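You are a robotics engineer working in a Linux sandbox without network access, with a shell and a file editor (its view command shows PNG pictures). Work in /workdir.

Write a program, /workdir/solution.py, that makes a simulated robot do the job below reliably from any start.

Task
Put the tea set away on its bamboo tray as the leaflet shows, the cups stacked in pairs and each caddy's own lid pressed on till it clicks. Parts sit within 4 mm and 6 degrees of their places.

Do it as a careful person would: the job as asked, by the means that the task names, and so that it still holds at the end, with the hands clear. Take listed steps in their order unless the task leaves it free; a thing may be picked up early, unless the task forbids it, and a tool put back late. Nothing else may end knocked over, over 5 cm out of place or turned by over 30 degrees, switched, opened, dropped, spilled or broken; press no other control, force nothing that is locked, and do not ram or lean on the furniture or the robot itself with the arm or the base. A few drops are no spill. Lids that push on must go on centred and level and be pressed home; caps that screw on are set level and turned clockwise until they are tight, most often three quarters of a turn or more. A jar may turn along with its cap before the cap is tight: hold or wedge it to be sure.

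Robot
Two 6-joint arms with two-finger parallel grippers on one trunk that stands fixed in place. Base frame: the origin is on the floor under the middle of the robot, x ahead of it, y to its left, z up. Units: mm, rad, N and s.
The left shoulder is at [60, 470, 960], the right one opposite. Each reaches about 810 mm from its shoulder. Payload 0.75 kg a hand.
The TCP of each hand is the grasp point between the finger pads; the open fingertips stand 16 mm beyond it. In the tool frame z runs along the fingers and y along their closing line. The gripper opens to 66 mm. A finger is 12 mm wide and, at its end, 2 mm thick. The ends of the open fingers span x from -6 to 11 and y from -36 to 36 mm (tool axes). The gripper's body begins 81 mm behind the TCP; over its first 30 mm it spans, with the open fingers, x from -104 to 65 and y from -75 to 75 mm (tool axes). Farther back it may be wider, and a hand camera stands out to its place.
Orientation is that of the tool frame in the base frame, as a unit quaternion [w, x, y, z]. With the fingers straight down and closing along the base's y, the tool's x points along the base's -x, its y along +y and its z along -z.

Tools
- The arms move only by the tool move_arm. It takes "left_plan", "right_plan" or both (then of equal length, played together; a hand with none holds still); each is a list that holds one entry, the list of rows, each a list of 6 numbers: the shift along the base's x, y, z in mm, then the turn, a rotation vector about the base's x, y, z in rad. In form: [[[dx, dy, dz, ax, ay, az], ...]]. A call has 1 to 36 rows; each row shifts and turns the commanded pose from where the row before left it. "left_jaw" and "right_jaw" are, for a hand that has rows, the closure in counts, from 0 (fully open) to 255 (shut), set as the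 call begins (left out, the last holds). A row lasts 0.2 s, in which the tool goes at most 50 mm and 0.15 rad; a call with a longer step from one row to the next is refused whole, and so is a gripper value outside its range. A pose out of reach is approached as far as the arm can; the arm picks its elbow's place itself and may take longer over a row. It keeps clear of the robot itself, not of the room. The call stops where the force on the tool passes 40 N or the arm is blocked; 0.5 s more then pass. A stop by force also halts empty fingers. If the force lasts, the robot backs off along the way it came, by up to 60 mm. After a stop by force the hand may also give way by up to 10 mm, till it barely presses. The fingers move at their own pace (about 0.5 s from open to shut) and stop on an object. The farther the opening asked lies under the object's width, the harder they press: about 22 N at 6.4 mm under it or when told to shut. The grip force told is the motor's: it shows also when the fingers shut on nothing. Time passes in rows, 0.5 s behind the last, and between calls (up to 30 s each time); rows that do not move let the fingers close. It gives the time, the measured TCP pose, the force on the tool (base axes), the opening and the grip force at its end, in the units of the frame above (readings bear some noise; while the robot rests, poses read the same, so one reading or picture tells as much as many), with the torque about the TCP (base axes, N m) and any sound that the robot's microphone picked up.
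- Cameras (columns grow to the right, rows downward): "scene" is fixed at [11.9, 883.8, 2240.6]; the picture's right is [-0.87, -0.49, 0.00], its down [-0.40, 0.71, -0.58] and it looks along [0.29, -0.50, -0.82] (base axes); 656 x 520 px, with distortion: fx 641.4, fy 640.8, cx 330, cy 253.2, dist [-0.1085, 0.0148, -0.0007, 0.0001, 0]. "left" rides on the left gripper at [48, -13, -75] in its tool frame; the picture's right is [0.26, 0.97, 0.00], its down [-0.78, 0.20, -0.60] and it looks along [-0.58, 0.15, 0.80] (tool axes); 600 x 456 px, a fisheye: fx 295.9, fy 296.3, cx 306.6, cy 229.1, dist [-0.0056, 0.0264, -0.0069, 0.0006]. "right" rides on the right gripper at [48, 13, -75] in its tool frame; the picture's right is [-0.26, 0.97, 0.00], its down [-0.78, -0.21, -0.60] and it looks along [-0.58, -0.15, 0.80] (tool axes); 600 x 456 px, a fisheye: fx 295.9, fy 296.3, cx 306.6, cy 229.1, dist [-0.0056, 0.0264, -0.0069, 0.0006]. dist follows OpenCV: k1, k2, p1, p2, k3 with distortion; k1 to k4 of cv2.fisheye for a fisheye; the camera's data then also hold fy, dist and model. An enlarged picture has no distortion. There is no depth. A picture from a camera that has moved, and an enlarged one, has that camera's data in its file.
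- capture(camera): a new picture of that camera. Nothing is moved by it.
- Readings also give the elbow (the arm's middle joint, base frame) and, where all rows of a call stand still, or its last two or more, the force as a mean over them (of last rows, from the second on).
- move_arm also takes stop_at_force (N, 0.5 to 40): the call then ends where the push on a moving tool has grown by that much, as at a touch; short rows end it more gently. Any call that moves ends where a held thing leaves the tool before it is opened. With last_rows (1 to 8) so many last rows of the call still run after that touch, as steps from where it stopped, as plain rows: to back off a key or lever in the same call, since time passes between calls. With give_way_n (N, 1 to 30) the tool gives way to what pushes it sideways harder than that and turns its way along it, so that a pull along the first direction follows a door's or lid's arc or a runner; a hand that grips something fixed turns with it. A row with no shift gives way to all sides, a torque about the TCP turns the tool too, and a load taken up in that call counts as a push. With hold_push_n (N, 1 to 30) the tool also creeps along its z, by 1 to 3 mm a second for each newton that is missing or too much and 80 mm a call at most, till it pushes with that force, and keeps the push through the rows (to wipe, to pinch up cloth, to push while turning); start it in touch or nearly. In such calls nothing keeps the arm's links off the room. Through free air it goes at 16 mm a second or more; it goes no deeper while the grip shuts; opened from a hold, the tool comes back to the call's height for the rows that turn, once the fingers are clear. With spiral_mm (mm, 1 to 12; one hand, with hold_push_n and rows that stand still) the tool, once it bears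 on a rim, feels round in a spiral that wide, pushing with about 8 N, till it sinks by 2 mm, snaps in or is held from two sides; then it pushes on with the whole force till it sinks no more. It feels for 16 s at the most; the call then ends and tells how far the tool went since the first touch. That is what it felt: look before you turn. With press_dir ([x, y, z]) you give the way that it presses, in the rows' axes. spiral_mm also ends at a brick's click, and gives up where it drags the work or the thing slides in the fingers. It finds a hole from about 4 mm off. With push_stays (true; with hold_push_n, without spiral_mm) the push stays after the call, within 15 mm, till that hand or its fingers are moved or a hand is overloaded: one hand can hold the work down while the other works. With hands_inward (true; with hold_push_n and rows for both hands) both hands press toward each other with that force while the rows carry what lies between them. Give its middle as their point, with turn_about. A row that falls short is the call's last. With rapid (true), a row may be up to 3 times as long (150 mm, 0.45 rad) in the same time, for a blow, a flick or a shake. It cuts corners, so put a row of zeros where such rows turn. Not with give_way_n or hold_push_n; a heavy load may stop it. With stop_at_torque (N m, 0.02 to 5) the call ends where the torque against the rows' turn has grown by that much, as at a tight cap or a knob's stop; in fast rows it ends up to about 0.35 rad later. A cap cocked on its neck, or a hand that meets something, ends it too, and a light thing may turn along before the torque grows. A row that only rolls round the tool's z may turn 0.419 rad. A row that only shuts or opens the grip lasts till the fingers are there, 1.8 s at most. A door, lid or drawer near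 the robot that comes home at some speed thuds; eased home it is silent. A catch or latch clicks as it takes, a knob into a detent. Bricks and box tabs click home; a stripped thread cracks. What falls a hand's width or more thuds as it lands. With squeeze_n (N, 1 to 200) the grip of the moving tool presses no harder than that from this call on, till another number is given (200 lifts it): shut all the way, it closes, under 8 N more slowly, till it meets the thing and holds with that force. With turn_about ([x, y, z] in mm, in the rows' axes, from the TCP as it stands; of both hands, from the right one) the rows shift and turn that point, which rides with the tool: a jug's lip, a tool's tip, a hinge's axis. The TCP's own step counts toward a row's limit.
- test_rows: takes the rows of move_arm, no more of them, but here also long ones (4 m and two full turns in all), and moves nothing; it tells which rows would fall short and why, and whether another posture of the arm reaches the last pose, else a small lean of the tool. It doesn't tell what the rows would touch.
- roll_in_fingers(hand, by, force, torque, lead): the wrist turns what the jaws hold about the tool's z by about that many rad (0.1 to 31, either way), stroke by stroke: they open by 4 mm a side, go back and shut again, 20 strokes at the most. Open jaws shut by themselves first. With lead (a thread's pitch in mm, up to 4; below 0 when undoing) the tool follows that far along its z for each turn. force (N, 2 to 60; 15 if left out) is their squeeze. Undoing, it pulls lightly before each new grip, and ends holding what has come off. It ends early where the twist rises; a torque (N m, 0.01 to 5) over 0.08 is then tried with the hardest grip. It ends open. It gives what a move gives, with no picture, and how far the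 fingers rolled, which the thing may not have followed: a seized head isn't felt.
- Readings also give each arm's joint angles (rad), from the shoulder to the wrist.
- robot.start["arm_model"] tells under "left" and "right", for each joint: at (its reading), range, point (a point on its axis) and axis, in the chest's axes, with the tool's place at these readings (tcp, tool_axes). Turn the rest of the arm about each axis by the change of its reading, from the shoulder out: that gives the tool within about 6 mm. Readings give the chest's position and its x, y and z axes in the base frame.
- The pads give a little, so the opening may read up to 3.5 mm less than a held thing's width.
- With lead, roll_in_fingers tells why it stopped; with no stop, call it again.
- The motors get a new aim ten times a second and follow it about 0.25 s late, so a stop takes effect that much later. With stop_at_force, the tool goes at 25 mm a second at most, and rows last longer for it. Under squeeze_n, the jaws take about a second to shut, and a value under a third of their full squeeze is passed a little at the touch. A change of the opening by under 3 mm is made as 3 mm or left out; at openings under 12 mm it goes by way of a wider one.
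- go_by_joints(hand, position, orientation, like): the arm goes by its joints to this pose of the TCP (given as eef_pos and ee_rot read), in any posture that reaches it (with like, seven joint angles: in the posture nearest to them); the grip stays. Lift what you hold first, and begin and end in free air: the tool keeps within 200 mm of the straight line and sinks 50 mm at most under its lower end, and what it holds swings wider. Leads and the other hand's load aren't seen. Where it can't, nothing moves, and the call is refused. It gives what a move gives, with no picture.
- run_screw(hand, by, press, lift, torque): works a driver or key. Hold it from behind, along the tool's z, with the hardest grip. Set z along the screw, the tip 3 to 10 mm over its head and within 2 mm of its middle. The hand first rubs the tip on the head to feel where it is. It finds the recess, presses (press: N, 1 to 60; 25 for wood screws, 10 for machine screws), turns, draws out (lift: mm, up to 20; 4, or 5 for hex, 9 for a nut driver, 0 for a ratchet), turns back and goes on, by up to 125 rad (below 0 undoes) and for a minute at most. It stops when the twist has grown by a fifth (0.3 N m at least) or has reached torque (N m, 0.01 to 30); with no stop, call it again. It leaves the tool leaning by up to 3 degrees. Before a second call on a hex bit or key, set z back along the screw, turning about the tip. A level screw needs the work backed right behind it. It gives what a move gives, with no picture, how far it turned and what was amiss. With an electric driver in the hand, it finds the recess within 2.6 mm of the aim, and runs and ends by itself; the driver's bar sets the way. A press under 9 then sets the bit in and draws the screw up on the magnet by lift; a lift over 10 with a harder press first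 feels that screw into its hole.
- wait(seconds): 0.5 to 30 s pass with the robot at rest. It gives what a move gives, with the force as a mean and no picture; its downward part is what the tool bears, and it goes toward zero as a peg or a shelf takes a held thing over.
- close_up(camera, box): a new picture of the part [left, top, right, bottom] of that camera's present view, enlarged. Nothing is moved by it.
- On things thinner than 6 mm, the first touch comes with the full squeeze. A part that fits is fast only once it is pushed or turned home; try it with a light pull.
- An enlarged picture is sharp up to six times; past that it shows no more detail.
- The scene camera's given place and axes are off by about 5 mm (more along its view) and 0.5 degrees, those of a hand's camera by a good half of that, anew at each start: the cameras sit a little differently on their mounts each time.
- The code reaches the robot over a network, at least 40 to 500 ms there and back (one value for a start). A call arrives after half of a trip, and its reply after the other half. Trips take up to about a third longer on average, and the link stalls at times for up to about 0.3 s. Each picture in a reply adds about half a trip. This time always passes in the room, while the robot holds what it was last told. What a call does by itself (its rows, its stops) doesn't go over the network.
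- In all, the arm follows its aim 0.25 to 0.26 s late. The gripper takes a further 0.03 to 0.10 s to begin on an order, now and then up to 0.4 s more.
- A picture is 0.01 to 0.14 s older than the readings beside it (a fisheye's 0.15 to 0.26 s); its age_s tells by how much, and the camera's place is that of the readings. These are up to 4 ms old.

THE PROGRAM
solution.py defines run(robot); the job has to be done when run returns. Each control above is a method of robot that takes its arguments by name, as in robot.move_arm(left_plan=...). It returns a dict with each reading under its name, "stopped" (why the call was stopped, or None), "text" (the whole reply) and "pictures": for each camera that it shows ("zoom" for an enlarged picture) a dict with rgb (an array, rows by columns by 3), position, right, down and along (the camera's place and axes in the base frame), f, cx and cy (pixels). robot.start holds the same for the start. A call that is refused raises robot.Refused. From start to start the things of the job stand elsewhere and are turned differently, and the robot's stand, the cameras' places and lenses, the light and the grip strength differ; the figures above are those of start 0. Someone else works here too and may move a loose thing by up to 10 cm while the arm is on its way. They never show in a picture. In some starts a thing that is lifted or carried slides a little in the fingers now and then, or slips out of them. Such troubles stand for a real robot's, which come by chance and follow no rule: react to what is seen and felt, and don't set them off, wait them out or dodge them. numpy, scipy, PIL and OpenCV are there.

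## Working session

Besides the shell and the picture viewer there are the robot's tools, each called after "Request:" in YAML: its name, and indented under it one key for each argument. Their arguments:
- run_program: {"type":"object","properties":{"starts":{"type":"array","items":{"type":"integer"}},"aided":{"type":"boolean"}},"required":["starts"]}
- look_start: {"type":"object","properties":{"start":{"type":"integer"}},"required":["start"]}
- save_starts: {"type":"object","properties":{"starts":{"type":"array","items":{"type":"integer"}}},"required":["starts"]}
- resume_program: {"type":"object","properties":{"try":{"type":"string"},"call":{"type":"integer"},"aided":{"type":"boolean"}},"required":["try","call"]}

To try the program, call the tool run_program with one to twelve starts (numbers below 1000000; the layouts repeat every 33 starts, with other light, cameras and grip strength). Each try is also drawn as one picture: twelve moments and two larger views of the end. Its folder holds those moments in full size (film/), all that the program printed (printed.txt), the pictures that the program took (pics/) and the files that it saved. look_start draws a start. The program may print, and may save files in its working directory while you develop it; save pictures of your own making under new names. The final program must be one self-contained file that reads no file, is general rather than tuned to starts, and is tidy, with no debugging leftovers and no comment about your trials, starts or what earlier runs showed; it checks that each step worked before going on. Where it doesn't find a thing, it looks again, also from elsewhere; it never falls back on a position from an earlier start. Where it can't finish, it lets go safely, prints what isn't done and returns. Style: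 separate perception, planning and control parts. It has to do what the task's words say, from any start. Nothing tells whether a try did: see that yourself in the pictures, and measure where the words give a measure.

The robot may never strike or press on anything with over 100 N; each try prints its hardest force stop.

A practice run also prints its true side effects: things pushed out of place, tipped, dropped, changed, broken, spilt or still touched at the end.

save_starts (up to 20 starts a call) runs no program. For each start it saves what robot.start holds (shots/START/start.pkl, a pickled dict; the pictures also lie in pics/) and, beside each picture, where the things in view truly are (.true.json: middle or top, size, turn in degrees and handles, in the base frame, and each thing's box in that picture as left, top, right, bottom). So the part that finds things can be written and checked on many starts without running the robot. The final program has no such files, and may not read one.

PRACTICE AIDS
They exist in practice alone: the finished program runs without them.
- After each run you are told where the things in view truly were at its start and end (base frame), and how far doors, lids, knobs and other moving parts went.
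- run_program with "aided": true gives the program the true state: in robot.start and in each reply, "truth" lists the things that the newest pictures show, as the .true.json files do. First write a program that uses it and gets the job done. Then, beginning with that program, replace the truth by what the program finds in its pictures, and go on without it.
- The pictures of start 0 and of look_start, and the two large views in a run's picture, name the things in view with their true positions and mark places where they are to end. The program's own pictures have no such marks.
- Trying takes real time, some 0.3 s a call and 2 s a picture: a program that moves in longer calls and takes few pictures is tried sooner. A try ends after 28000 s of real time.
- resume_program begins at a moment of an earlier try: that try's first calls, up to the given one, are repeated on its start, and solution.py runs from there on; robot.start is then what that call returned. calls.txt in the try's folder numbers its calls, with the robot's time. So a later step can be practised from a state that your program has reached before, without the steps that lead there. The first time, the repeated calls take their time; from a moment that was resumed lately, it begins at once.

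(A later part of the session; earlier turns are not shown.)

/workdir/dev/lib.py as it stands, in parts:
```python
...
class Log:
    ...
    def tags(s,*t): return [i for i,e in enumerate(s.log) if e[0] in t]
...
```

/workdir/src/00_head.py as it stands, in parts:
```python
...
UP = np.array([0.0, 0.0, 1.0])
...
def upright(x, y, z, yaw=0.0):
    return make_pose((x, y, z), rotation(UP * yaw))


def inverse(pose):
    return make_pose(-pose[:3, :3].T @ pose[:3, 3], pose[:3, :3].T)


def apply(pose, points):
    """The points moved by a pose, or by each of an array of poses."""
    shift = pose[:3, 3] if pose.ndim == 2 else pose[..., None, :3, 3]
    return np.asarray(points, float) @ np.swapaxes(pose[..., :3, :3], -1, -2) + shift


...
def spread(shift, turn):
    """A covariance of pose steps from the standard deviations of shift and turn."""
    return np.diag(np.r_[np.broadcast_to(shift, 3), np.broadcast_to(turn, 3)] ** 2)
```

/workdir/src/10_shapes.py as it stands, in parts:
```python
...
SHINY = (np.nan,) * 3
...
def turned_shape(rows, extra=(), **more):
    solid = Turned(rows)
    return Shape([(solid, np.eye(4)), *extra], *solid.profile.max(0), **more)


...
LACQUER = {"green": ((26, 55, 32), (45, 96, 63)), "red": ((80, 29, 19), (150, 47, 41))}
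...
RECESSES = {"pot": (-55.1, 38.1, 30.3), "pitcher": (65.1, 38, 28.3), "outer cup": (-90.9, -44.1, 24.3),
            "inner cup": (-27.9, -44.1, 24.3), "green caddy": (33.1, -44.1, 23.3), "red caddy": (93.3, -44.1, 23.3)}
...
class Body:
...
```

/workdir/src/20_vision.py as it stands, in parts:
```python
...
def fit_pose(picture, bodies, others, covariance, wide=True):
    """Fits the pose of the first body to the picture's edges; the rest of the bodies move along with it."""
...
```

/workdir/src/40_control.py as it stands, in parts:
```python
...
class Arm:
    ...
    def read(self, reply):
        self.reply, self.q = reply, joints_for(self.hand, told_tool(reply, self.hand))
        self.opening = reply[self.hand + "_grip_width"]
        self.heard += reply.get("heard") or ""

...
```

```bash
cd /workdir && cat src/50_task.py
```

```text
class GivenUp(Exception):
    """The job cannot go on."""


class Mishap(Exception):
    """Something is not where or how it should be."""


def note(*values):
    pass


MOST_MISHAPS = 16
PRESS_FORCES = (6, 10, 14, 18, 22, 26, 30, 34)
STRANGE = 500       # so many square mm of something unknown beside a part or a free spot call for a new look


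class Job:
    def __init__(self, robot):
        self.arms = {hand: Arm(robot, hand) for hand in HANDS}
        self.models = {hand: arm.model for hand, arm in self.arms.items()}
        self.calibration = Calibration(self.models)
        self.random = np.random.default_rng(0)
        self.world = World()
        self.doubted = set()    # the parts beside which something unknown was seen

    # Getting about

    def travel(self, arm, end, **options):
        """Moves the hand, and the part that it holds, over everything to a pose."""
        balls = np.vstack([hand_balls(arm.hand, WIDEST), *([part_balls(arm.load)] if arm.load else [])])
        obstacles = Obstacles([]) if self.world.tray is None else self.world.obstacles()
        arm.move(plan_route(arm.model, arm.tool, end, balls, obstacles), 35 if arm.load else 45, **options)

    def park(self, arm):
        if np.linalg.norm(arm.parked_pose()[:3, 3] - arm.tool[:3, 3]) > 40:
            self.travel(arm, arm.parked_pose(), opening=WIDEST)

    def take(self, hand):
        """The arm of this hand, with the other one out of its way."""
        self.park(self.arms[HANDS[hand == "left"]])
        return self.arms[hand]

    # Taking stock

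    def sight_tray(self, picture):
        """Adds the picture to the calibration if it shows the tray well."""
        calibration, hand = self.calibration, picture.model.hand
        if hand in [sighting[0] for sighting in calibration.sightings]:
            doubt = 2 * calibration.doubt(hand, picture.q) + spread(2, 0.6 * DEG)
            fit = fit_pose(picture, [Body(TRAY, calibration.tray)], [], doubt)
        else:
            fit = find_tray(picture, self.world)
        if fit.support > 0.72 and fit.count > 200:
            calibration.add(picture, fit)
            picture.place()
            return True
        return False

    def calibrate(self, hand):
        """Looks over one side of the table and calibrates that arm on the tray. Returns the pictures."""
        arm, pictures, sightings = self.take(hand), [], 0
        for random in (None, self.random, self.random):
            for tool in lookouts(hand, random) if not sightings else ():
                arm.move([tool], 45)
                pictures.append(arm.look())
                sightings += self.sight_tray(pictures[-1])
        if not sightings:
            raise GivenUp("the tray was not found")
        for _ in range(7):
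            tool = telling_view(self.calibration, pictures[-1], self.random)
            if tool is not None:
                arm.move([tool], 45)
                pictures.append(arm.look())
                self.sight_tray(pictures[-1])
        return pictures

    def look_around(self, everywhere):
        """Pictures of the tray from both hands, and of the whole table if asked."""
        pictures = []
        for hand in sorted(HANDS, key=lambda hand: -self.arms[hand].tool[0, 3]):
            arm = self.take(hand)
            for tool in tray_views(arm.model, self.world.tray, self.random) + lookouts(hand, self.random) * everywhere:
                self.travel(arm, tool, opening=WIDEST)
                pictures.append(arm.look())
        return pictures

    def review_tray(self, everywhere):
        """Finds the tray and what is seated on it anew. Returns the pictures."""
        world = self.world
        for _ in range(3):
            pictures = self.look_around(everywhere)
            aligned = align_on_tray(pictures, world)
            if len(aligned) > 1:
                review_seats(aligned, world)
                return pictures
            fit = max((find_tray(picture, world) for picture in pictures), key=lambda fit: fit.support * (fit.count > 200))
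            if fit.support > 0.42:
                world.tray = levelled(fit.pose)
        raise GivenUp("the tray was not found again")

    def take_stock(self):
        """Finds the tray, the loose parts and the clutter, and looks again from elsewhere while parts are missing."""
        world = self.world
        if world.tray is None:
            pictures = [picture for hand in HANDS[::-1] for picture in self.calibrate(hand)]
            for picture in pictures:
                picture.place()
            world.tray = self.calibration.tray
        else:
            pictures = self.review_tray(everywhere=True)
        for again in (True, True, False):
            wanted = [name for name in PARTS if name not in world.seated]
            world.loose, world.taken = find_parts(pictures, wanted, world.on_tray()), []
            world.clutter = Clutter(pictures, world.bodies())
            world.clicked -= set(world.loose)
            note("stock", pictures, world.bodies(), [name for name in wanted if name not in world.loose])
            if len(world.loose) == len(wanted) or not again:
                break
            pictures += self.review_tray(everywhere=True)

    # Looking closely

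    def locate(self, arm, body, doubt):
        """The loose part as a new picture shows it."""
        picture, others = arm.look(), self.world.bodies(body.name)
        fit = fit_loose(picture, body, others, doubt)
        found = body.at(fit.pose if tilt_of(body.pose) > 2 * DEG else levelled(fit.pose, fit.pose[2, 3]))
        strange = strange_area(picture, found.position, 70, [found, *others], self.world.clutter)
        note("locate", picture, [body.at(fit.pose)], others, fit, difference(found.pose, body.pose), strange)
        if fit.support < 0.36:
            raise Mishap(f"the {body.name} is not where it was")
        if strange > STRANGE and body.name not in self.doubted:
            self.doubted.add(body.name)
            raise Mishap(f"something new stands beside the {body.name}")
        return found

    def check_load(self, arm, picture):
        """Measures how the held part sits in the fingers. Returns by how much it has moved there."""
        if not arm.holds():
            raise Mishap(f"the {arm.load.name} is not in the fingers")
        load, fit = arm.load, fit_held(picture, arm.load, self.world.bodies())
        note("in hand", picture, [load.at(fit.pose)], self.world.bodies(), fit, difference(fit.pose, picture.tool @ load.pose))
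        if fit.support < 0.28:
            raise Mishap(f"the {load.name} has shifted in the fingers")
        arm.load = load.at(inverse(picture.tool) @ fit.pose)
        return np.linalg.norm(difference(arm.load.pose, load.pose) * [1, 1, 1, 20, 20, 20])

    def check_tray(self, arm, picture):
        """The tray's pose as this picture has it."""
        world = self.world
        others = [*world.loose.values(), *([arm.load.at(picture.tool @ arm.load.pose)] if arm.load else [])]
        doubt = 2 * self.calibration.doubt(arm.hand, picture.q) + spread((1.5, 1.5, 0.3), (0.001, 0.001, 0.01))
        fit = fit_pose(picture, world.on_tray(), others, doubt)
        note("tray", picture, world.on_tray(fit.pose), others, fit, difference(fit.pose, world.tray))
        if fit.support < 0.3:
            raise Mishap("the tray is not where it was")
        world.tray = levelled(fit.pose)
        return fit.pose

    def check_base(self, arm, picture, tray, name):
        """Measures where the mouth of a seated part is; it has some play in its seat."""
        world, mouth = self.world, UP * PARTS[name].height
        others = [body for body in world.on_tray(tray) if body.name != name] + [arm.load.at(picture.tool @ arm.load.pose)]
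        fit = fit_pose(picture, [Body(PARTS[name], tray @ world.seated[name], name)], others,
                       spread((1, 1, 0.2), (0.003, 0.003, 1e-4)))
        shift = (apply(inverse(tray) @ fit.pose, mouth) - apply(world.seated[name], mouth)) * [1, 1, 0]
        note("base", picture, [Body(PARTS[name], fit.pose, name)], others, fit, shift.round(1))
        if fit.support > 0.35 and fit.count > 40:
            world.seated[name] = make_pose(shift) @ world.seated[name]

    def check_seat(self, arm, name):
        """Whether a new picture shows the part in its seat. Its place is noted either way."""
        world, picture = self.world, arm.look()
        tray, seat = self.check_tray(arm, picture), world.seat(name)
        others = [body for body in world.on_tray(tray) if body.name != name]
        fit = fit_seated(picture, Body(PARTS[name], tray @ world.seated.pop(name), name), others)
        found = inverse(tray) @ fit.pose
        note("seated", picture, [Body(PARTS[name], fit.pose, name)], others, fit, difference(found, seat), tilt_of(found) / DEG)
        if fit.support < 0.33:
            raise Mishap(f"the {name} does not show in its seat")
        if name in world.clicked or sits_right(name, found, seat):
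            world.seated[name] = levelled(found, seat[2, 3])
        else:
            world.loose[name] = Body(PARTS[name], fit.pose, name)
        return name in world.seated

    # Handling

    def pick(self, name, transfer):
        """Grasps a part and lifts it. Returns whether it is held as the transfer was planned."""
        arm, planned = self.take(transfer.hand), self.world.loose[name]
        shape = planned.shape

        def grasp(body, height):
            return lifted(body.pose @ transfer.grasp, height)

        over = top_of(planned) - apply(grasp(planned, 0), FINGERTIP)[2] + 8
        self.travel(arm, grasp(planned, over + 35), opening=shape.grip[2])
        self.world.loose[name] = body = self.locate(arm, planned, 5)
        change = difference(body.pose, planned.pose)
        if np.hypot(*change[:2]) > 8 or abs(change[5]) > 8 * DEG:
            return False
        arm.move([grasp(body, over)], 15)
        arm.settle(grasp(body, over), aside=1.2, height=3)
        body = self.locate(arm, body, 2)
        arm.move([grasp(body, 2)], 8)
        arm.settle(grasp(body, 0), aside=1.0, height=1.0)
        note("grasp", arm, difference(arm.tool, grasp(body, 0)))
        arm.grip(body)
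        note("closed", arm.opening, arm.reply[arm.hand + "_grasp_force"])
        del self.world.loose[name]
        if not arm.holds():
            raise Mishap(f"the fingers did not close on the {name}")
        arm.rise(25 if body.position[2] < TABLE_Z + 5 else 40)
        if self.check_load(arm, arm.look()) > 7:
            self.set_aside(arm)
        return arm.load is not None

    def lower(self, arm, goal, allowed):
        """Lowers the held part to the goal, bearing down lightly if it stays short. Returns by how much it does."""
        def short():
            return difference(arm.tool @ arm.load.pose, goal)[2]

        arm.move([lifted(goal @ inverse(arm.load.pose), -0.5)], 5, free=False)
        note("lowered", arm, difference(arm.tool @ arm.load.pose, goal))
        for force in (2, 4, 6):
            if short() > allowed:
                arm.bear_down(force, apply(arm.tool, arm.load.position), arm.q)
                note("borne", arm, force, difference(arm.tool @ arm.load.pose, goal))
        arm.relax()
        return short()

    def let_go(self, arm):
        """Opens the fingers and lifts them clear of the part."""
        body, arm.load = arm.load.at(arm.tool @ arm.load.pose), None
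        arm.set_opening(body.shape.grip[1] + RELEASE)
        arm.rise(max(top_of(body) - apply(arm.tool, FINGERTIP)[2], 0) + 25)

    def put_down(self, arm, goal, careful=True):
        """Sets the held part on the table. Returns False if the spot turns out not to be free."""
        world = self.world
        if np.linalg.norm(difference(goal, arm.tool @ arm.load.pose) * [1, 1, 0, 0, 0, 60]) > 15:
            self.travel(arm, lifted(goal @ inverse(arm.load.pose), 65))
            picture = arm.look()
            known = [arm.load.at(picture.tool @ arm.load.pose), *world.bodies()]
            strange = strange_area(picture, goal[:3, 3], 50, known, world.clutter)
            note("spot", picture, known[:1], known[1:], strange)
            if strange > STRANGE and len(world.taken) < 3:
                world.taken.append(Body(STRANGER, goal))
                return False
            if careful:
                self.check_load(arm, picture)
        arm.move([lifted(goal @ inverse(arm.load.pose), 12)], 12)
        if careful:
            self.check_load(arm, arm.look())
        self.lower(arm, lifted(goal, -0.5), 2.5)
        body = arm.load.at(levelled(arm.tool @ arm.load.pose))
        self.let_go(arm)
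        if careful:
            world.loose[body.name] = self.locate(arm, body, 2)
        return True

    def set_aside(self, arm, careful=True):
        """Sets the held part down on the nearest free spot."""
        while arm.load:
            goal = plan_set_down(arm.model, arm.load, arm.tool, self.world.obstacles())
            note("aside", arm.load.name, None if goal is None else goal[:3, 3].round())
            if goal is None:
                raise GivenUp(f"there is no room to set the {arm.load.name} down")
            self.put_down(arm, goal, careful)

    def aim(self, arm, turn):
        """The pose at which the held part belongs, from a picture that shows it together with its seat."""
        picture, base = arm.look(), SEATS[arm.load.name].base
        self.check_load(arm, picture)
        tray = self.check_tray(arm, picture)
        if base:
            self.check_base(arm, picture, tray, base)
        goal = tray @ self.world.seat(arm.load.name) @ turn
        if arm.model.leeway(goal @ inverse(arm.load.pose)) < -0.04:
            raise Mishap(f"the {arm.load.name} has shifted too far to reach its seat")
        return goal

    def insert(self, arm, turn):
        """Lowers the held part into its seat; where it meets the rim or sticks, lifts it and aims anew."""
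        name, seat = arm.load.name, SEATS[arm.load.name]
        for attempt in range(9):
            goal = self.aim(arm, turn)
            aside = 1.0 * (attempt > 3) * np.array([np.cos(2.4 * attempt), np.sin(2.4 * attempt), 0])
            mouth = make_pose(aside + seat.depth * UP) @ goal
            gap = 3 if attempt else 12
            arm.move([lifted(mouth @ inverse(arm.load.pose), gap + 1)], 6)
            arm.settle(lifted(mouth, gap), arm.load.pose, 0.5 if attempt else 1.0, 1.5 if attempt else 2.5)
            miss = difference(arm.tool @ arm.load.pose, lifted(mouth, gap))
            note("hover", arm, miss)
            if miss[2] > 5:
                raise Mishap(f"something is in the way of the {name}")
            if attempt:
                arm.move([lifted(mouth @ inverse(arm.load.pose), -6)], 3, free=False)
                miss = difference(arm.tool @ arm.load.pose, mouth)
                note("entered", arm, miss)
                if miss[2] < -2.5 and self.lower(arm, goal, 2.5 + seat.pressed) < 4.5 + seat.pressed:
                    return
                arm.move([lifted(mouth @ inverse(arm.load.pose), 14)], 5, free=False)
        raise Mishap(f"the {name} does not go into its seat")

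    def put_in(self, arm, goal):
        """Sets the held part in its seat and checks that it sits there."""
        name, seat = arm.load.name, SEATS[arm.load.name]
        turn = upright(0, 0, 0, (yaw_of(goal) - yaw_of(self.world.tray @ self.world.seat(name))) * (not seat.shape.directed))
        self.travel(arm, lifted(goal @ inverse(arm.load.pose), seat.depth + 30))
        arm.heard = ""
        self.insert(arm, turn)
        self.let_go(arm)
        self.world.seated[name] = self.world.seat(name) @ turn
        if seat.pressed and "snap" in arm.heard:
            self.world.clicked.add(name)
        self.check_seat(arm, name)

    def press(self, name):
        """Presses on the middle of a lid with the shut fingertips, harder and harder, till it clicks."""
        world = self.world
        hand, tool = pressing_pose(self.models, apply(world.tray @ world.seated[name], UP * PARTS[name].height))
        if hand is None:
            raise GivenUp(f"no hand can press the {name}")
        arm, tip = self.take(hand), make_pose(FINGERTIP)
        self.travel(arm, lifted(tool, 30), opening=50)
        if not self.check_seat(arm, name):
            return
        top = apply(self.check_tray(arm, arm.look()) @ world.seated[name], UP * PARTS[name].height)
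        touch = make_pose(top, tool[:3, :3])
        arm.move([lifted(touch @ inverse(tip), 9)], 5, opening=0)
        arm.settle(lifted(touch, 8), tip, 1.0)
        arm.move([lifted(touch @ inverse(tip), -2)], 3, free=False)
        rest, point, arm.heard = arm.q, apply(arm.tool, FINGERTIP), ""
        for force in PRESS_FORCES:
            arm.bear_down(force, point, rest)
            gone = apply(arm.tool, FINGERTIP) - top
            note("press", arm, force, gone.round(1), arm.reply[hand + "_wrist_force"])
            if "snap" in arm.heard or np.hypot(*gone[:2]) > 8:
                break
        if "snap" in arm.heard:
            world.clicked.add(name)
        arm.relax()
        arm.rise(35)
        arm.set_opening(50)
        self.check_seat(arm, name)

    # The job

    def carry_out(self, name, transfer):
        note("plan", name, transfer)
        if transfer.hand is None:
            raise GivenUp(f"no hand can bring the {name} to its place")
        arm = self.arms[transfer.hand]
        if not self.pick(name, transfer):
            return
        if transfer.goal[2, 3] > TABLE_Z + 5:
            self.put_in(arm, transfer.goal)
        elif not self.put_down(arm, transfer.goal):
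            self.set_aside(arm)

    def make_room(self):
        """Moves the parts that no hand would get at once the tray fills up."""
        for _ in range(4):
            name, transfer = plan_rescue(self.models, self.world)
            if name is None:
                return
            self.carry_out(name, transfer)

    def put_away(self, name):
        world = self.world
        for _ in range(8):
            if name not in world.seated:
                if all(body.shape is not PARTS[name] for body in world.loose.values()):
                    raise GivenUp(f"the {name} was not found")
                self.carry_out(name, choose_transfer(self.models, world, name))
            elif world.undone([name]):
                self.press(name)
            if not world.undone([name]):
                return
        raise GivenUp(f"the {name} could not be seated")

    def free_hands(self):
        """Sets down what is still held, opens the fingers and raises the hands."""
        for arm in self.arms.values():
            if arm.tool[2, 3] < TABLE_Z + 150 or arm.load:
                arm.relax()
                if arm.load and not arm.holds():
                    shape, arm.load = arm.load.shape, None
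                    arm.set_opening(max(shape.grip[2], arm.opening))
                arm.rise(45)
                self.set_aside(arm, careful=False)

    def work(self):
        for mishaps in range(MOST_MISHAPS):
            try:
                if mishaps:
                    self.free_hands()
                self.take_stock()
                self.make_room()
                for step in STEPS:
                    for name in step_order(self.models, self.world, self.world.undone(step)):
                        self.put_away(name)
                self.review_tray(everywhere=False)
                if not self.world.undone():
                    return
            except (Mishap, Stopped) as trouble:
                print(f"Taking stock again: {trouble}")
                note("mishap", str(trouble))
        raise GivenUp("too much went wrong")

    def withdraw(self):
        """Leaves nothing in the fingers and takes both hands out of the way."""
        for _ in range(3):
            try:
                self.free_hands()
                for arm in self.arms.values():
                    self.park(arm)
                return
            except (Mishap, Stopped, GivenUp) as trouble:
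                print(f"While withdrawing: {trouble}")


def run(robot):
    job = Job(robot)
    try:
        job.work()
    except (GivenUp, robot.Refused) as reason:
        print(f"Giving up: {reason}")
    job.withdraw()
    undone = job.world.undone()
    print(f"Not done: {', '.join(undone)}" if undone else "The tea set is put away.")
```

```bash
cd /workdir && cat dev/lib.py dev/h.py mk.sh dev/sum.py dev/t40.py; ls dev runs | head -150
```

```text
import glob,pickle,json,sys,time
for _f in sorted(glob.glob('/workdir/src/*.py')):
    exec(compile(open(_f).read(),_f,'exec'),globals())
np.set_printoptions(precision=2,suppress=True,linewidth=170)
SH={'bamboo tea tray':TRAY,'small clay pot':POT,'steel infuser':INFUSER,'clay pot lid':POT_LID,'small pitcher':PITCHER,'tasting cup':CUP,'green caddy':CADDY['green'],'red caddy':CADDY['red'],'green caddy lid':CADDY_LID['green'],'red caddy lid':CADDY_LID['red']}
def truth(s):
    out={}
    for c in ['scene','left','right']:
        for t in json.load(open(f'/workdir/shots/{s%33}/pics/000_{c}.true.json'))['things']:
            out[(t['name'],tuple(t['centre']))]=t
    return list(out.values())
def tbodies(T):
    out=[]
    for t in T:
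        if t['name'] in SH:
            p=upright(*t['centre'][:2],t['foot_top_z'][0],t['yaw']*DEG)
            out.append(Body(SH[t['name']],p,t['name']))
    return out
def overlay(pic,bodies,others=(),scale=2,crop=None,gamma=0.75,spacing=4.0,dots=True):
    im=np.clip(((pic.rgb*pic.gains)[:,:,::-1]/255.)**gamma*280,0,255).astype('uint8')
    im=cv2.resize(im,None,fx=scale,fy=scale,interpolation=cv2.INTER_CUBIC)
    e=visible_edges(pic,bodies,others,spacing) if bodies else []
    if len(e):
        px,n=e.in_picture(pic)
        m,c=nearest_edges(pic,e,px,n,2)
        for p,mm,cc in zip(px,m,c) if dots else ():
            q=np.round((p+0.5)*scale-0.5).astype(int); k=2 if scale>1 else 1
            im[max(q[1],0):q[1]+k,max(q[0],0):q[0]+k]=(0,255,255) if abs(mm)<1.1 and cc>0.5 else (255,0,255)
    if crop:
        a=px if len(e) else np.array([[0,0],[600,456]]); c=(a.min(0)+a.max(0))/2*scale; w=max((a.max(0)-a.min(0)).max()*scale*1.2,50)
        M=np.array([[crop/w,0,crop/2-c[0]*crop/w],[0,crop/w,crop/2-c[1]*crop/w]])
        im=cv2.warpAffine(im,M,(crop,crop),flags=cv2.INTER_LINEAR)
    return im
def told_mount(r,h,p=None):
    p=p or r['pictures'][h]
    return inverse(tool_pose(r,h))@make_pose(p['position'],Rotation.from_matrix(np.c_[p['right'],p['down'],p['along']]).as_matrix())
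def sheet(ims,n,path='/workdir/view/a.png'):
    ims=list(ims)
    while len(ims)%n: ims.append(ims[0]*0)
    cv2.imwrite(path,np.vstack([np.hstack(ims[i:i+n]) for i in range(0,len(ims),n)]))
def loadpic(f):
    d=json.load(open(f[:-4]+'.json')); d['rgb']=cv2.imread(f)[:,:,::-1].copy(); return d
def put(im,t,y=14): cv2.putText(im,t,(3,y),0,0.45,(0,0,0),3);cv2.putText(im,t,(3,y),0,0.45,(255,255,255),1); return im
def tool_pose(r,h):
    q=r[h+'_ee_rot']; return make_pose(r[h+'_eef_pos'],Rotation.from_quat([*q[1:],q[0]]).as_matrix())
def TB(T):
    B=tbodies(T)
    for b in B:
        if b.shape is PITCHER: b.pose=b.pose@upright(0,0,0,np.pi)
        if b.shape is POT: b.pose=b.pose@make_pose((-1.0,0,0))
    return B
def load_survey(f):
    S=pickle.load(open(f,'rb')); M={}
    for h,(m,v) in S['models'].items(): M[h]=ArmModel(h,m); M[h].set(v)
    P=[Picture(d,M[h],q,o) for h,q,o,d in S['pics']]
    B=TB(S['truth']); G=S['tray']@inverse([b for b in B if b.shape is TRAY][0].pose)
    S['gauge']=G
    return S,M,P,[b.at(G@b.pose) for b in B]
class Log:
    def __init__(s,d):
        d=glob.glob('/workdir/runs/'+d+'/log.pkl')[0]; s.__dict__.update(pickle.load(open(d,'rb'))); s.dir=d[:-8]
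    def get(s,v):
        if isinstance(v,tuple) and v and v[0]=='pic':
            d=dict(s.raw[v[1]]); d['rgb']=cv2.imdecode(d['rgb'],1); m=ArmModel(v[2],s.mounts[v[2]]); m.set(v[5]); p=Picture(d,m,v[3],v[4]); p.truth=d['truth']; p.number=v[1]; return p
        if isinstance(v,tuple) and v and v[0]=='body': return Body(PARTS.get(v[3],TRAY),v[2],v[1])
        if isinstance(v,list): return [s.get(x) for x in v]
        return v
    def __getitem__(s,i): return s.get(s.log[i][2])
    def tags(s,*t): return [i for i,e in enumerate(s.log) if e[0] in t]
    def show(s,idx,n=4,crop=320,**k):
        ims=[]
        for i in idx:
            v=s[i]; ims.append(put(overlay(v[0],v[1],v[2],crop=crop,**k),'%d %s %.2f'%(i,s.log[i][0],v[3]['support'])))
        sheet(ims,n)
COL=[(200,0,0),(0,140,0),(0,0,220),(0,0,0),(180,0,180),(0,160,200)]
def plot(x,ys,title='',lim=None,w=1400,h=200,lines=True):
    im=np.full((h,w,3),255,'uint8'); ys=np.array(ys,float).reshape(len(x),-1); lo,hi=lim or (np.nanmin(ys),np.nanmax(ys))
    X=((np.array(x)-np.min(x))/(np.ptp(x)+1e-9)*(w-50)+45).astype(int); f=lambda y:np.clip((hi-y)/(hi-lo)*(h-20)+10,0,h-1).astype(int)
    for t in np.linspace(lo,hi,5): cv2.line(im,(45,int(f(t))),(w,int(f(t))),(220,220,220)); cv2.putText(im,'%.3g'%t,(0,int(f(t))+4),0,0.4,(0,0,0))
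    for t in np.linspace(np.min(x),np.max(x),8): cv2.putText(im,'%.3g'%t,(int((t-np.min(x))/(np.ptp(x)+1e-9)*(w-70)+35),h-1),0,0.35,(90,90,90))
    for k in range(ys.shape[1]):
        P=np.c_[X,f(np.nan_to_num(ys[:,k]))]
        if lines: cv2.polylines(im,[P.astype('int32')],False,COL[k%6])
        for p in P: cv2.circle(im,tuple(map(int,p)),2,COL[k%6],-1)
    cv2.putText(im,title,(60,14),0,0.5,(0,0,0)); return im


# ---- development harness
import pickle, time, traceback
LOG, TXT, RAW = [], [], {}
_run = run
def _f(v):
    if isinstance(v, Fit): return 'sup %.2f n %d' % (v.support, v.count)
    if isinstance(v, Transfer): return '%s lean %d cost %.1f goal %s' % (v.hand, 0 if v.grasp is None else round(np.arctan2(-v.grasp[2, 0], -v.grasp[2, 2]) / DEG), v.cost, None if v.goal is None else v.goal[:3, 3].round())
    if isinstance(v, np.ndarray) and v.shape == (6,): return '[%.1f %.1f %.1f | %.1f %.1f %.1f]' % (*v[:3], *(v[3:] / DEG))
    if isinstance(v, float): return '%.1f' % v
    if isinstance(v, (Picture, Arm)) or isinstance(v, list) and (not v or isinstance(v[0], (Body, Picture))): return ''
    return str(v)
def _p(v):
    if isinstance(v, Picture): return ('pic', v.number, v.model.hand, v.q, v.opening, v.model.values)
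    if isinstance(v, Body): return ('body', v.name, v.pose, next((n for n in PARTS if PARTS[n] is v.shape), 'tray'))
    if isinstance(v, Arm): return ('arm', v.hand, v.q, v.command, v.slack)
    if isinstance(v, (Fit, Transfer)): return dict(v.__dict__)
    if isinstance(v, list): return [_p(x) for x in v]
    return v
def note(tag, *values):
    LOG.append((tag, CALLS[0], [_p(v) for v in values]))
    TXT.append('%d #%d %s %s' % (len(LOG) - 1, CALLS[0], tag, ' '.join(filter(None, map(_f, values)))))
CALLS = [0]; MOVES = []
_look, _send = Arm.look, Arm.send
def look(self):
    p = _look(self); p.number = len(RAW) - 1; return p
def send(self, commands, opening=None, **o):
    q0, c0 = self.q, self.command
    try: _send(self, commands, opening, **o)
    finally: MOVES.append((CALLS[0], self.hand, q0, c0, np.array(commands), self.q, self.slack, opening, o, self.opening, self.reply[self.hand + '_wrist_force']))
Arm.look, Arm.send = look, send
class Spy:
    def __init__(s, robot): s.robot, s.start, s.Refused = robot, robot.start, robot.Refused
    def __getattr__(s, name):
        def call(**k):
            r = getattr(s.robot, name)(**k); CALLS[0] += 1
            if name == 'capture':
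                d = dict(r['pictures'][k['camera']]); d['rgb'] = cv2.imencode('.jpg', d['rgb'], [1, 97])[1]; d['truth'] = r.get('truth'); RAW[len(RAW)] = d
            extra = {a: b for a, b in r.items() if not a.startswith(('left', 'right', 'chest', 'time', 'text', 'pictures', 'truth', 'taken')) and b}
            extra = {a: b for a, b in extra.items() if not a.startswith(('stops so', 'stopped in'))}
            if extra: note('reply', str(extra), r.get('time'))
            return r
        return call
def run(robot):
    t = time.process_time()
    try: _run(Spy(robot))
    except Exception: TXT.append(traceback.format_exc()); print(TXT[-1][-200:])
    finally:
        mounts = {h: inverse(told_tool(robot.start, h)) @ told_camera(robot.start['pictures'][h]) for h in HANDS}
        pickle.dump(dict(log=LOG, raw=RAW, moves=MOVES, mounts=mounts), open('log.pkl', 'wb'))
        open('notes.txt', 'w').write('\n'.join(TXT) + '\n')
        print('calls', CALLS[0], 'pics', len(RAW), 'cpu %.0f' % (time.process_time() - t), 'MB', __import__('resource').getrusage(0).ru_maxrss // 1000)
#!/bin/sh
cd /workdir; python - "$@" <<'PY'
import glob,sys
parts=[open(f).read().strip('\n') for f in sorted(glob.glob('src/*.py'))]+[open('dev/%s.py'%a).read().strip('\n') for a in sys.argv[1:]]
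open('solution.py','w').write('\n\n\n'.join(parts)+'\n')
PY
python -c "import ast;ast.parse(open('solution.py').read())"
import sys,glob,pickle,collections,numpy as np
np.set_printoptions(precision=2,suppress=True,linewidth=170)
exec(open('/workdir/dev/lib.py').read())
acc=collections.defaultdict(list)
for d in sorted(sum([glob.glob('/workdir/runs/%s_start*/log.pkl'%r) for r in sys.argv[1:]],[])):
    log=pickle.load(open(d,'rb'))['log']; s=d.split('/')[-2]; ev=[]; name=''; ent=0
    for i,(t,c,v) in enumerate(log):
        if t=='plan': name=v[0]; ent=0
        if t in('locate','in hand','seated','tray'):
            acc[t,v[1][0][3]].append(v[3]['support'])
            if v[3]['support']<0.4 and t!='tray': ev.append('%d:%s %s sup%.2f'%(i,t,name,v[3]['support']))
        if t=='in hand' and np.linalg.norm(v[4]*[1,1,1,30,30,30])>3.5: ev.append('%d:slide %s %s'%(i,name,(v[4]*[1,1,1,57,57,57]).round().astype(int)))
        if t=='locate' and v[5]>150: ev.append('%d:strange %d'%(i,v[5]))
        if t=='spot' and v[3]>150: ev.append('%d:spot %d'%(i,v[3]))
        if t=='entered':
            ent+=1; acc['enter',''].append(v[1][2]<-2.5)
            if ent==3: ev.append('%d:3rd entry %s'%(i,name))
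        if t=='borne' and v[1]==6: ev.append('%d:borne6 %s %.1f'%(i,name,v[2][2]))
        if t=='seated' and (v[5]>3 or v[4][2]>2.5 or np.hypot(*v[4][:2])>2.7): ev.append('%d:seat %s %s tilt %.0f'%(i,name,v[4][:3].round(1),v[5]))
        if t=='review':
            acc['review',v[1]].append(v[2])
            if v[1] and v[2]<0.42 or not v[1] and v[2]>0.25: ev.append('%d:review %s %s %.2f'%(i,v[0],v[1],v[2]))
        if t=='press' and (i+1==len(log) or log[i+1][0]!='press'): acc['press',''].append(v[1])
        if t in('mishap','aside'): ev.append('%d:%s %s'%(i,t.upper(),v[0][:50]))
        if t=='stock' and v[2]: ev.append('%d:MISSING %s'%(i,v[2]))
    print(s,'; '.join(ev))
for k in (('enter',''),('press',''),('review',True),('review',False)):
    if acc[k]: print(k,len(acc[k]),'mean %.2f'%np.mean(acc[k]),np.percentile(np.array(acc[k],float),[0,10,50,90,100]))
exec(open('/workdir/dev/lib.py').read())
# offline: whole plan on the true layouts, with the other things as boxes
L=Log('017_start0')
class BoxClutter(Clutter):
    def __init__(s,T):
        s.grid=g=Grid(*WORKSPACE,6); h=np.zeros(g.shape)
        for t in T:
            if t['name'] in SH or t['foot_top_z'][0]<730: continue
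            d=np.abs((g.xy-t['centre'][:2])@about_z(t['yaw']*DEG)[:2,:2]); m=(d<np.array(t['size'][:2])/2+3).all(-1)
            h[m]=np.maximum(h[m],t['foot_top_z'][1]-740)
        s.heights=h; s.inland=np.minimum(np.minimum(g.xy[...,0]-250,760-g.xy[...,0]),480-np.abs(g.xy[...,1])).clip(0)
        s.distance=ndimage.distance_transform_edt(np.arange(0,360,6)>=h[...,None])*6
def world_of(s):
    T=truth(s); B=TB(T); w=World([b for b in B if b.shape is TRAY][0].pose); w.clutter=BoxClutter(T)
    for b in B:
        if b.shape is not TRAY:
            n=next(n for n in PARTS if PARTS[n] is b.shape and n not in w.loose); w.loose[n]=Body(b.shape,b.pose,n)
    return w
if __name__=='__main__':
  for s in map(int,sys.argv[1:]):
    w=world_of(s); M={h:ArmModel(h,L.mounts[h]) for h in HANDS}; out=[]; t0=time.time()
    for _ in range(4):
        n,tr=plan_rescue(M,w)
        if n is None: break
        out.append('RESCUE %s %s->%s %.1f'%(n,w.loose[n].position[:2].round(),tr.goal[:2,3].round(),tr.cost)); w.loose[n]=w.loose[n].at(tr.goal)
    for step in STEPS:
        for n in step_order(M,w,list(step)):
            goal=w.tray@w.seat(n); alike=[o for o in w.loose if PARTS[o] is PARTS[n]]
            o=min(alike,key=lambda o:plan_transfer(M,w.loose[o],goal,w.obstacles(o)).cost) if len(alike)>1 else alike[0]
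            b=w.loose.pop(o)
            if n in w.loose: w.loose[o]=Body(b.shape,w.loose.pop(n).pose,o)
            txt=''
            for k in range(3):
                tr=plan_transfer(M,b,goal,w.obstacles())
                txt+='%s%d'%(tr.hand[0],round(np.arctan2(-tr.grasp[2,0],-tr.grasp[2,2])/DEG)) if tr.hand else 'FAIL '+n
                if k==0: c=tr.cost
                if not tr.hand or tr.goal[2,3]>745: break
                b=b.at(tr.goal)
            out.append('%s(%.0f)'%(txt,min(c,99))); w.seated[n]=w.seat(n)
    print(s,' '.join(out),'%.0fs'%(time.time()-t0),flush=True)
dev:
cal007.pkl
gripview.py
h.py
lib.py
meas.py
old_vision.py
shape.py
sheet.py
sum.py
t1.py
t10.py
t11.py
t12.py
t13.py
t14.py
t15.py
t16.py
t17.py
t18.py
t19.py
t2.py
t20.py
t21.py
t22.py
t23.py
t24.py
t25.py
t26.py
t27.py
t28.py
t29.py
t3.py
t30.py
t31.py
t32.py
t33.py
t34.py
t35.py
t36.py
t37.py
t38.py
t39.py
t4.py
t40.py
t41.py
t42.py
t43.py
t44.py
t45.py
t46.py
t47.py
t48.py
t49.py
t5.py
t50.py
t51.py
t52.py
t53.py
t54.py
t6.py
t7.py
t8.py
t9.py
tr.py
traymeas.py
x1.py
x2.py
x3.py
x4.py
x5.py
x6.py
x7.py
x8.py
x9.py

runs:
002_start1
004_start4
005_start4
006_start4
006_start6
007_start0
007_start1
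007_start4
008_start1
009_start1
010_start13
010_start26
011_start2
011_start21
011_start24
011_start28
011_start30
011_start5
012_start2
012_start28
013_start2
014_start2
015_start2
015_start21
015_start28
015_start5
016_start2
016_start21
016_start28
016_start5
017_start0
017_start1
017_start3
017_start4
017_start6
017_start7
017_start8
017_start9
018_start100
018_start101
018_start102
018_start103
018_start104
018_start105
018_start106
018_start107
018_start108
018_start109
018_start110
018_start111
019_start112
019_start113
019_start114
019_start115
019_start116
019_start117
019_start118
019_start119
019_start120
019_start121
020_start115
020_start118
```

```bash
cd /workdir && cat dev/t53.py dev/t49.py dev/t44.py; nproc; free -g; sed -n 1,60p runs/019_start115/notes.txt | cut -c1-150
```

```text
exec(open('/workdir/dev/lib.py').read())
np.set_printoptions(precision=1,suppress=True,linewidth=200)
def local(pic,tray,name,others):
    x,y,r=RECESSES[name]; pose=tray
    cov=spread((1.5,1.5,0.01),1e-4); belief=np.linalg.inv(cov)
    e=visible_edges(pic,[Body(TRAY,tray)],others,2.5).moved(inverse(tray))
    e=e[(np.hypot(*(e.points[:,:2]-(x,y)).T)<r+2)&(e.points[:,2]>20)]
    if len(e)<8: return None
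    f=refine(pic,e,tray,tray,belief,(4,3,2))
    return f
res={}
for d in sorted(sum((glob.glob('/workdir/runs/%s_*/log.pkl'%r) for r in sys.argv[2:]),[])):
    L=Log(d.split('/')[-2]); log=L.log
    if 'start115' in d: log=log[:118]
    for i,(tag,n,v) in enumerate(log):
        if tag=='plan': name=v[0]; att=0
        if tag=='tray': it=i
        if tag=='entered' and name in RECESSES and sys.argv[1] in name:
            att+=1; hand=v[0][1]; R=about_z(-v[0][2][0])
            pic,bodies,others,fit,_=L[it]
            g=fit_pose(pic,bodies,others,spread((1.5,1.5,0.6),(0.003,0.003,0.01))); old=bodies[0].pose; bodies=[b.at(g.pose@inverse(old)@b.pose) for b in bodies]
            f=local(pic,bodies[0].pose,name,bodies[1:]+others)
            hov=log[i-1][2][1]
            if f: res.setdefault((name,hand),[]).append(np.r_[(R@difference(f.pose,bodies[0].pose)[:3])[:2],f.support,f.count])
np.set_printoptions(precision=2)
for k,v in sorted(res.items()): print(k,len(v),np.mean(v,0),np.std(v,0)[:2],np.abs(v).max(0)[:2])
exec(open('/workdir/dev/lib.py').read())
np.set_printoptions(precision=1,suppress=True,linewidth=200)
rows=[]
for d in sorted(sum((glob.glob('/workdir/runs/%s_*/log.pkl'%r) for r in sys.argv[1:]),[])):
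    L=Log(d.split('/')[-2]); log=L.log
    if 'start115' in d: log=log[:118]
    for i,(tag,n,v) in enumerate(log):
        if tag=='plan': name=v[0]; T=v[1]; att=0
        if tag=='entered':
            hand=v[0][1]; q=v[0][2]; att+=1
            b=q[0]; R=about_z(-b)
            hov=log[i-1][2][1] if log[i-1][0]=='hover' else log[i-2][2][1]
            ok=v[1][2]<-2.5
            low=R@log[i+1][2][1][:3] if log[i+1][0]=='lowered' else np.full(3,np.nan)
            rot=np.full(3,np.nan)
            for t2,_,v2 in log[i+1:i+8]:
                if t2=='seated': break
                if t2=='in hand': rot=R@v2[4][3:]/DEG; break
            lean=np.arctan2(-T['grasp'][2,0],-T['grasp'][2,2])/DEG
            ax=R@tool_at(hand,q)[:3,1]; head=np.arctan2(-ax[0],ax[1])/DEG
            rows.append((name.split()[-1] if 'top' not in name and name!='pot lid' else name[-7:],d.split('/')[-2][-3:],att,lean,head,q[2]-.196,R@hov[:3],R@v[1][:3],low,rot,ok))
import collections
by=collections.defaultdict(list)
for r in rows: by[r[0]].append(r)
for k,rs in by.items():
    ok=[r for r in rs if r[-1]]; f=[r for r in rs if r[2]==1]
    print(k,len(rs),'ok %.2f first %.2f'%(len(ok)/len(rs),np.mean([r[-1] for r in f])),'entered ok',np.mean([r[7] for r in ok],0),np.std([r[7] for r in ok],0),'low',np.nanmean([r[8] for r in ok],0),np.nanstd([r[8] for r in ok],0))
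    for r in rs:
        if not r[-1] or np.isfinite(r[9][0]): print('    ',r[1],r[2],'lean %d head %d bend %.2f'%r[3:6],'hov',r[6],'ent',r[7],'rot',r[9][:2],'' if not r[-1] else 'stuck %.1f'%r[8][2])
exec(open('/workdir/dev/lib.py').read())
import builtins,ast,symtable
src=open('/workdir/solution.py').read(); g={}; exec(src,g)
def walk(t):
    for s in t.get_symbols():
        if s.is_global() and s.is_referenced() and s.get_name() not in g and not hasattr(builtins,s.get_name()): print('UNDEFINED',s.get_name(),'in',t.get_name())
    for c in t.get_children(): walk(c)
walk(symtable.symtable(src,'s','exec'))
L=Log('017_start3'); v=L[24]; p=v[0]; load=Body(PITCHER,inverse(p.tool)@nudged(v[1][0].pose,-L.log[24][2][4]))
t=time.time(); f=fit_held(p,load,v[2]); print(f.support,difference(f.pose,p.tool@load.pose)*[1,1,1,57,57,57],f.pose[2,3],time.time()-t)
L=Log('017_start8'); v=L[125]; tr=L[124][1][0].pose; f=fit_seated(v[0],Body(CUP,tr@upright(*RECESSES['inner cup'][:2],10)),v[2]); print(f.support,tilt_of(f.pose)/DEG)
2
               total        used        free      shared  buff/cache   available
Mem:               3           0           3           0           0           3
Swap:              0           0           0
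0 #59 stock 
1 #59 plan pot left lean 10 cost 8.7 goal [540. 286. 740.]
2 #61 locate sup 0.76 n 221 [-0.1 -0.2 -1.3 | 0.0 0.0 -0.1] 0
3 #63 locate sup 0.64 n 269 [0.2 0.1 0.6 | 0.0 0.0 -0.0] 0
4 #65 grasp [0.5 0.3 0.5 | -0.1 -0.0 0.0]
5 #66 closed 55.8 19.7
6 #68 in hand sup 0.60 n 350 [0.5 -1.2 1.9 | 0.1 -0.0 -0.9]
7 #71 spot 0
8 #71 in hand sup 0.64 n 350 [-0.2 0.2 -0.0 | 0.3 0.2 -0.1]
9 #73 in hand sup 0.60 n 351 [0.0 -0.3 0.1 | -0.2 -0.1 0.1]
10 #74 lowered [0.6 1.1 1.0 | -0.1 -0.2 0.2]
11 #78 locate sup 0.71 n 245 [-0.8 -1.0 -0.4 | 0.0 0.0 -0.5] 0
12 #78 plan pot left lean 30 cost 4.7 goal [555.  -3. 750.]
13 #81 locate sup 0.76 n 225 [0.9 -1.4 -0.4 | 0.0 0.0 -0.1] 0
14 #83 locate sup 0.70 n 315 [0.2 -0.4 0.2 | 0.0 0.0 0.3] 0
15 #88 grasp [-0.9 0.8 -1.5 | 0.0 -0.2 0.2]
16 #89 closed 57.4 20.1
17 #91 in hand sup 0.57 n 379 [0.1 0.5 1.5 | 0.4 -0.0 0.2]
18 #93 in hand sup 0.53 n 373 [0.1 0.0 -0.0 | 0.2 -0.0 0.5]
19 #93 tray sup 0.89 n 335 [-0.7 0.0 -0.6 | -0.0 0.0 0.1]
20 #94 hover [0.7 0.3 -0.1 | 0.0 -0.1 0.0]
21 #95 in hand sup 0.53 n 367 [-0.1 0.1 0.0 | 0.0 0.1 -0.3]
22 #95 tray sup 0.86 n 283 [0.5 0.2 0.0 | -0.0 0.1 0.0]
23 #96 hover [-0.4 0.1 0.7 | 0.0 0.2 -0.1]
24 #97 entered [-1.3 0.3 -6.5 | 0.2 0.4 -0.0]
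25 #98 lowered [-1.3 -0.7 1.1 | -0.1 0.3 -0.4]
26 #102 tray sup 0.73 n 666 [-0.0 -0.5 -0.3 | -0.0 0.0 0.1]
27 #102 seated sup 0.69 n 251 [0.3 0.2 -0.5 | -0.3 0.3 -1.2] 0.5
28 #102 plan pitcher left lean 0 cost 5.6 goal [390.  46. 740.]
29 #104 locate sup 0.74 n 129 [1.0 -0.6 2.5 | 0.0 0.0 12.3] 0
30 #104 plan pitcher left lean 0 cost 5.5 goal [390.  46. 740.]
31 #106 locate sup 0.78 n 131 [-0.3 0.4 0.3 | 0.0 0.0 -0.7] 0
32 #109 locate sup 0.67 n 151 [0.3 -0.2 -0.4 | 0.0 0.0 0.1] 0
33 #110 grasp [0.1 -0.3 0.5 | 0.4 0.2 0.2]
34 #111 closed 52.1 19.7
35 #113 in hand sup 0.58 n 188 [-1.0 0.1 -0.3 | 0.0 0.5 0.5]
36 #115 spot 0
37 #115 in hand sup 0.49 n 186 [1.1 -1.3 0.4 | -1.2 -1.0 -0.4]
38 #117 in hand sup 0.55 n 186 [-0.5 1.1 -0.4 | 1.0 0.5 0.0]
39 #118 lowered [0.5 -0.6 2.0 | 0.0 -0.0 -0.1]
40 #122 locate sup 0.72 n 143 [-0.3 0.6 2.4 | 0.0 0.0 0.4] 0
41 #122 plan pitcher right lean 15 cost 1.8 goal [ 560. -123.  750.]
42 #125 locate sup 0.82 n 127 [0.1 -1.7 0.0 | 0.0 0.0 0.1] 0
43 #127 locate sup 0.65 n 148 [-0.2 0.4 -1.1 | 0.0 0.0 0.7] 0
44 #131 grasp [0.5 -0.1 -0.7 | 0.4 -0.2 0.0]
45 #132 closed 53.0 19.8
46 #134 in hand sup 0.53 n 195 [-0.5 2.4 -2.1 | 0.7 0.8 -0.1]
47 #136 in hand sup 0.45 n 252 [0.2 -0.6 0.3 | -1.1 -1.5 -0.7]
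48 #136 tray sup 0.87 n 281 [-0.2 0.2 -0.1 | 0.1 -0.0 -0.2]
49 #139 hover [-0.2 0.8 -1.3 | 0.1 -0.2 0.2]
50 #140 in hand sup 0.47 n 259 [0.0 0.0 -0.2 | -0.1 -0.0 -0.1]
51 #140 tray sup 0.77 n 339 [0.7 -0.0 -0.1 | 0.0 -0.0 -0.1]
52 #143 hover [0.3 0.5 0.1 | 0.1 -0.1 -0.1]
53 #144 entered [-0.3 -0.2 -4.7 | 0.2 -0.1 -0.3]
54 #145 lowered [-1.1 -0.1 0.4 | 0.1 0.3 -0.3]
55 #149 tray sup 0.72 n 570 [-0.6 0.6 -0.1 | -0.0 -0.1 0.0]
56 #149 seated sup 0.78 n 147 [1.0 -0.7 1.5 | 0.3 0.3 0.0] 0.5
57 #149 plan infuser left lean 30 cost 5.2 goal [555.  -3. 770.]
58 #152 locate sup 0.55 n 203 [-0.4 -0.1 0.5 | 0.0 0.0 0.0] 0
59 #154 locate sup 0.49 n 240 [-0.2 -0.0 -0.2 | 0.0 0.0 0.0] 0
```

```bash
cd /workdir && cat > dev/t55.py <<'E'
exec(open('/workdir/dev/lib.py').read())
# check_base variants: position of the base's mouth in the tray frame, relative to the recess centre
np.set_printoptions(precision=1,suppress=True,linewidth=200)
import collections
def variant(pic,body,others,tray,kind):
    cov=spread((1,1,0.2),(0.003,0.003,1e-4))
    if kind=='narrow': return fit_pose(pic,[body],others,cov,wide=False)
    return fit_pose(pic,[body],others,cov)
out=collections.defaultdict(list)
shiny={n: turned_shape([(0, 0, side), (21, 0, side), (22, 1, side), (22, 49.7, SHINY), (18.5, 49.7, SHINY), (18.5, 61.8, SHINY),
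     (17.4, 61.8, SHINY), (17.4, 2, SHINY), (0, 2, None)]) for n,(side,top) in LACQUER.items()}
for d in sorted(sum((glob.glob('/workdir/runs/%s_*/log.pkl'%r) for r in sys.argv[1:]),[])):
    L=Log(d.split('/')[-2]); log=L.log; seq=collections.defaultdict(list)
    for i in L.tags('base'):
        pic,b,others,fit,sh=L[i]; b=b[0]; tray=others[0].pose
        if 'caddy' not in b.name: continue
        c=RECESSES[b.name][:2]; st=Body(b.shape,tray@upright(*c,10),b.name)
        row=[]
        for kind,body in (('wide',st),('narrow',st),('narrow',Body(shiny[b.name.split()[0]],st.pose)),('wide',Body(shiny[b.name.split()[0]],st.pose))):
            f=variant(pic,body,others,tray,kind); row.append([*(apply(inverse(tray)@f.pose,UP*62)[:2]-c),f.support])
        seq[b.name].append(row)
    for k,v in seq.items():
        v=np.array(v); out['sd'].append(v[:,:,:2].std(0).mean(1)); out['max'].append(np.hypot(v[:,:,0],v[:,:,1]).max(0)); out['sup'].append(v[:,:,2].mean(0))
        if out['max'][-1].max()>2: print(d.split('/')[-2],k,len(v),out['max'][-1],(out['sup'][-1]*100).round())
np.set_printoptions(precision=2)
for k,v in out.items(): print(k,np.mean(v,0),np.max(v,0))
E
time python dev/t55.py 018 019
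```

```text
019_start113 green caddy 5 [2.1 0.8 1.4 1.4] [35. 30. 57. 57.]
019_start117 red caddy 11 [2.7 1.  1.3 1.3] [30. 27. 48. 52.]
019_start118 green caddy 3 [2.1 1.4 1.4 1.5] [44. 40. 50. 51.]
sd [0.25 0.16 0.17 0.17] [0.83 0.57 0.74 0.88]
max [1.13 0.88 0.99 1.05] [2.69 1.54 1.74 1.85]
sup [0.41 0.4  0.53 0.54] [0.61 0.61 0.72 0.72]
real	0m21.864s
user	0m21.901s
sys	0m0.388s
```

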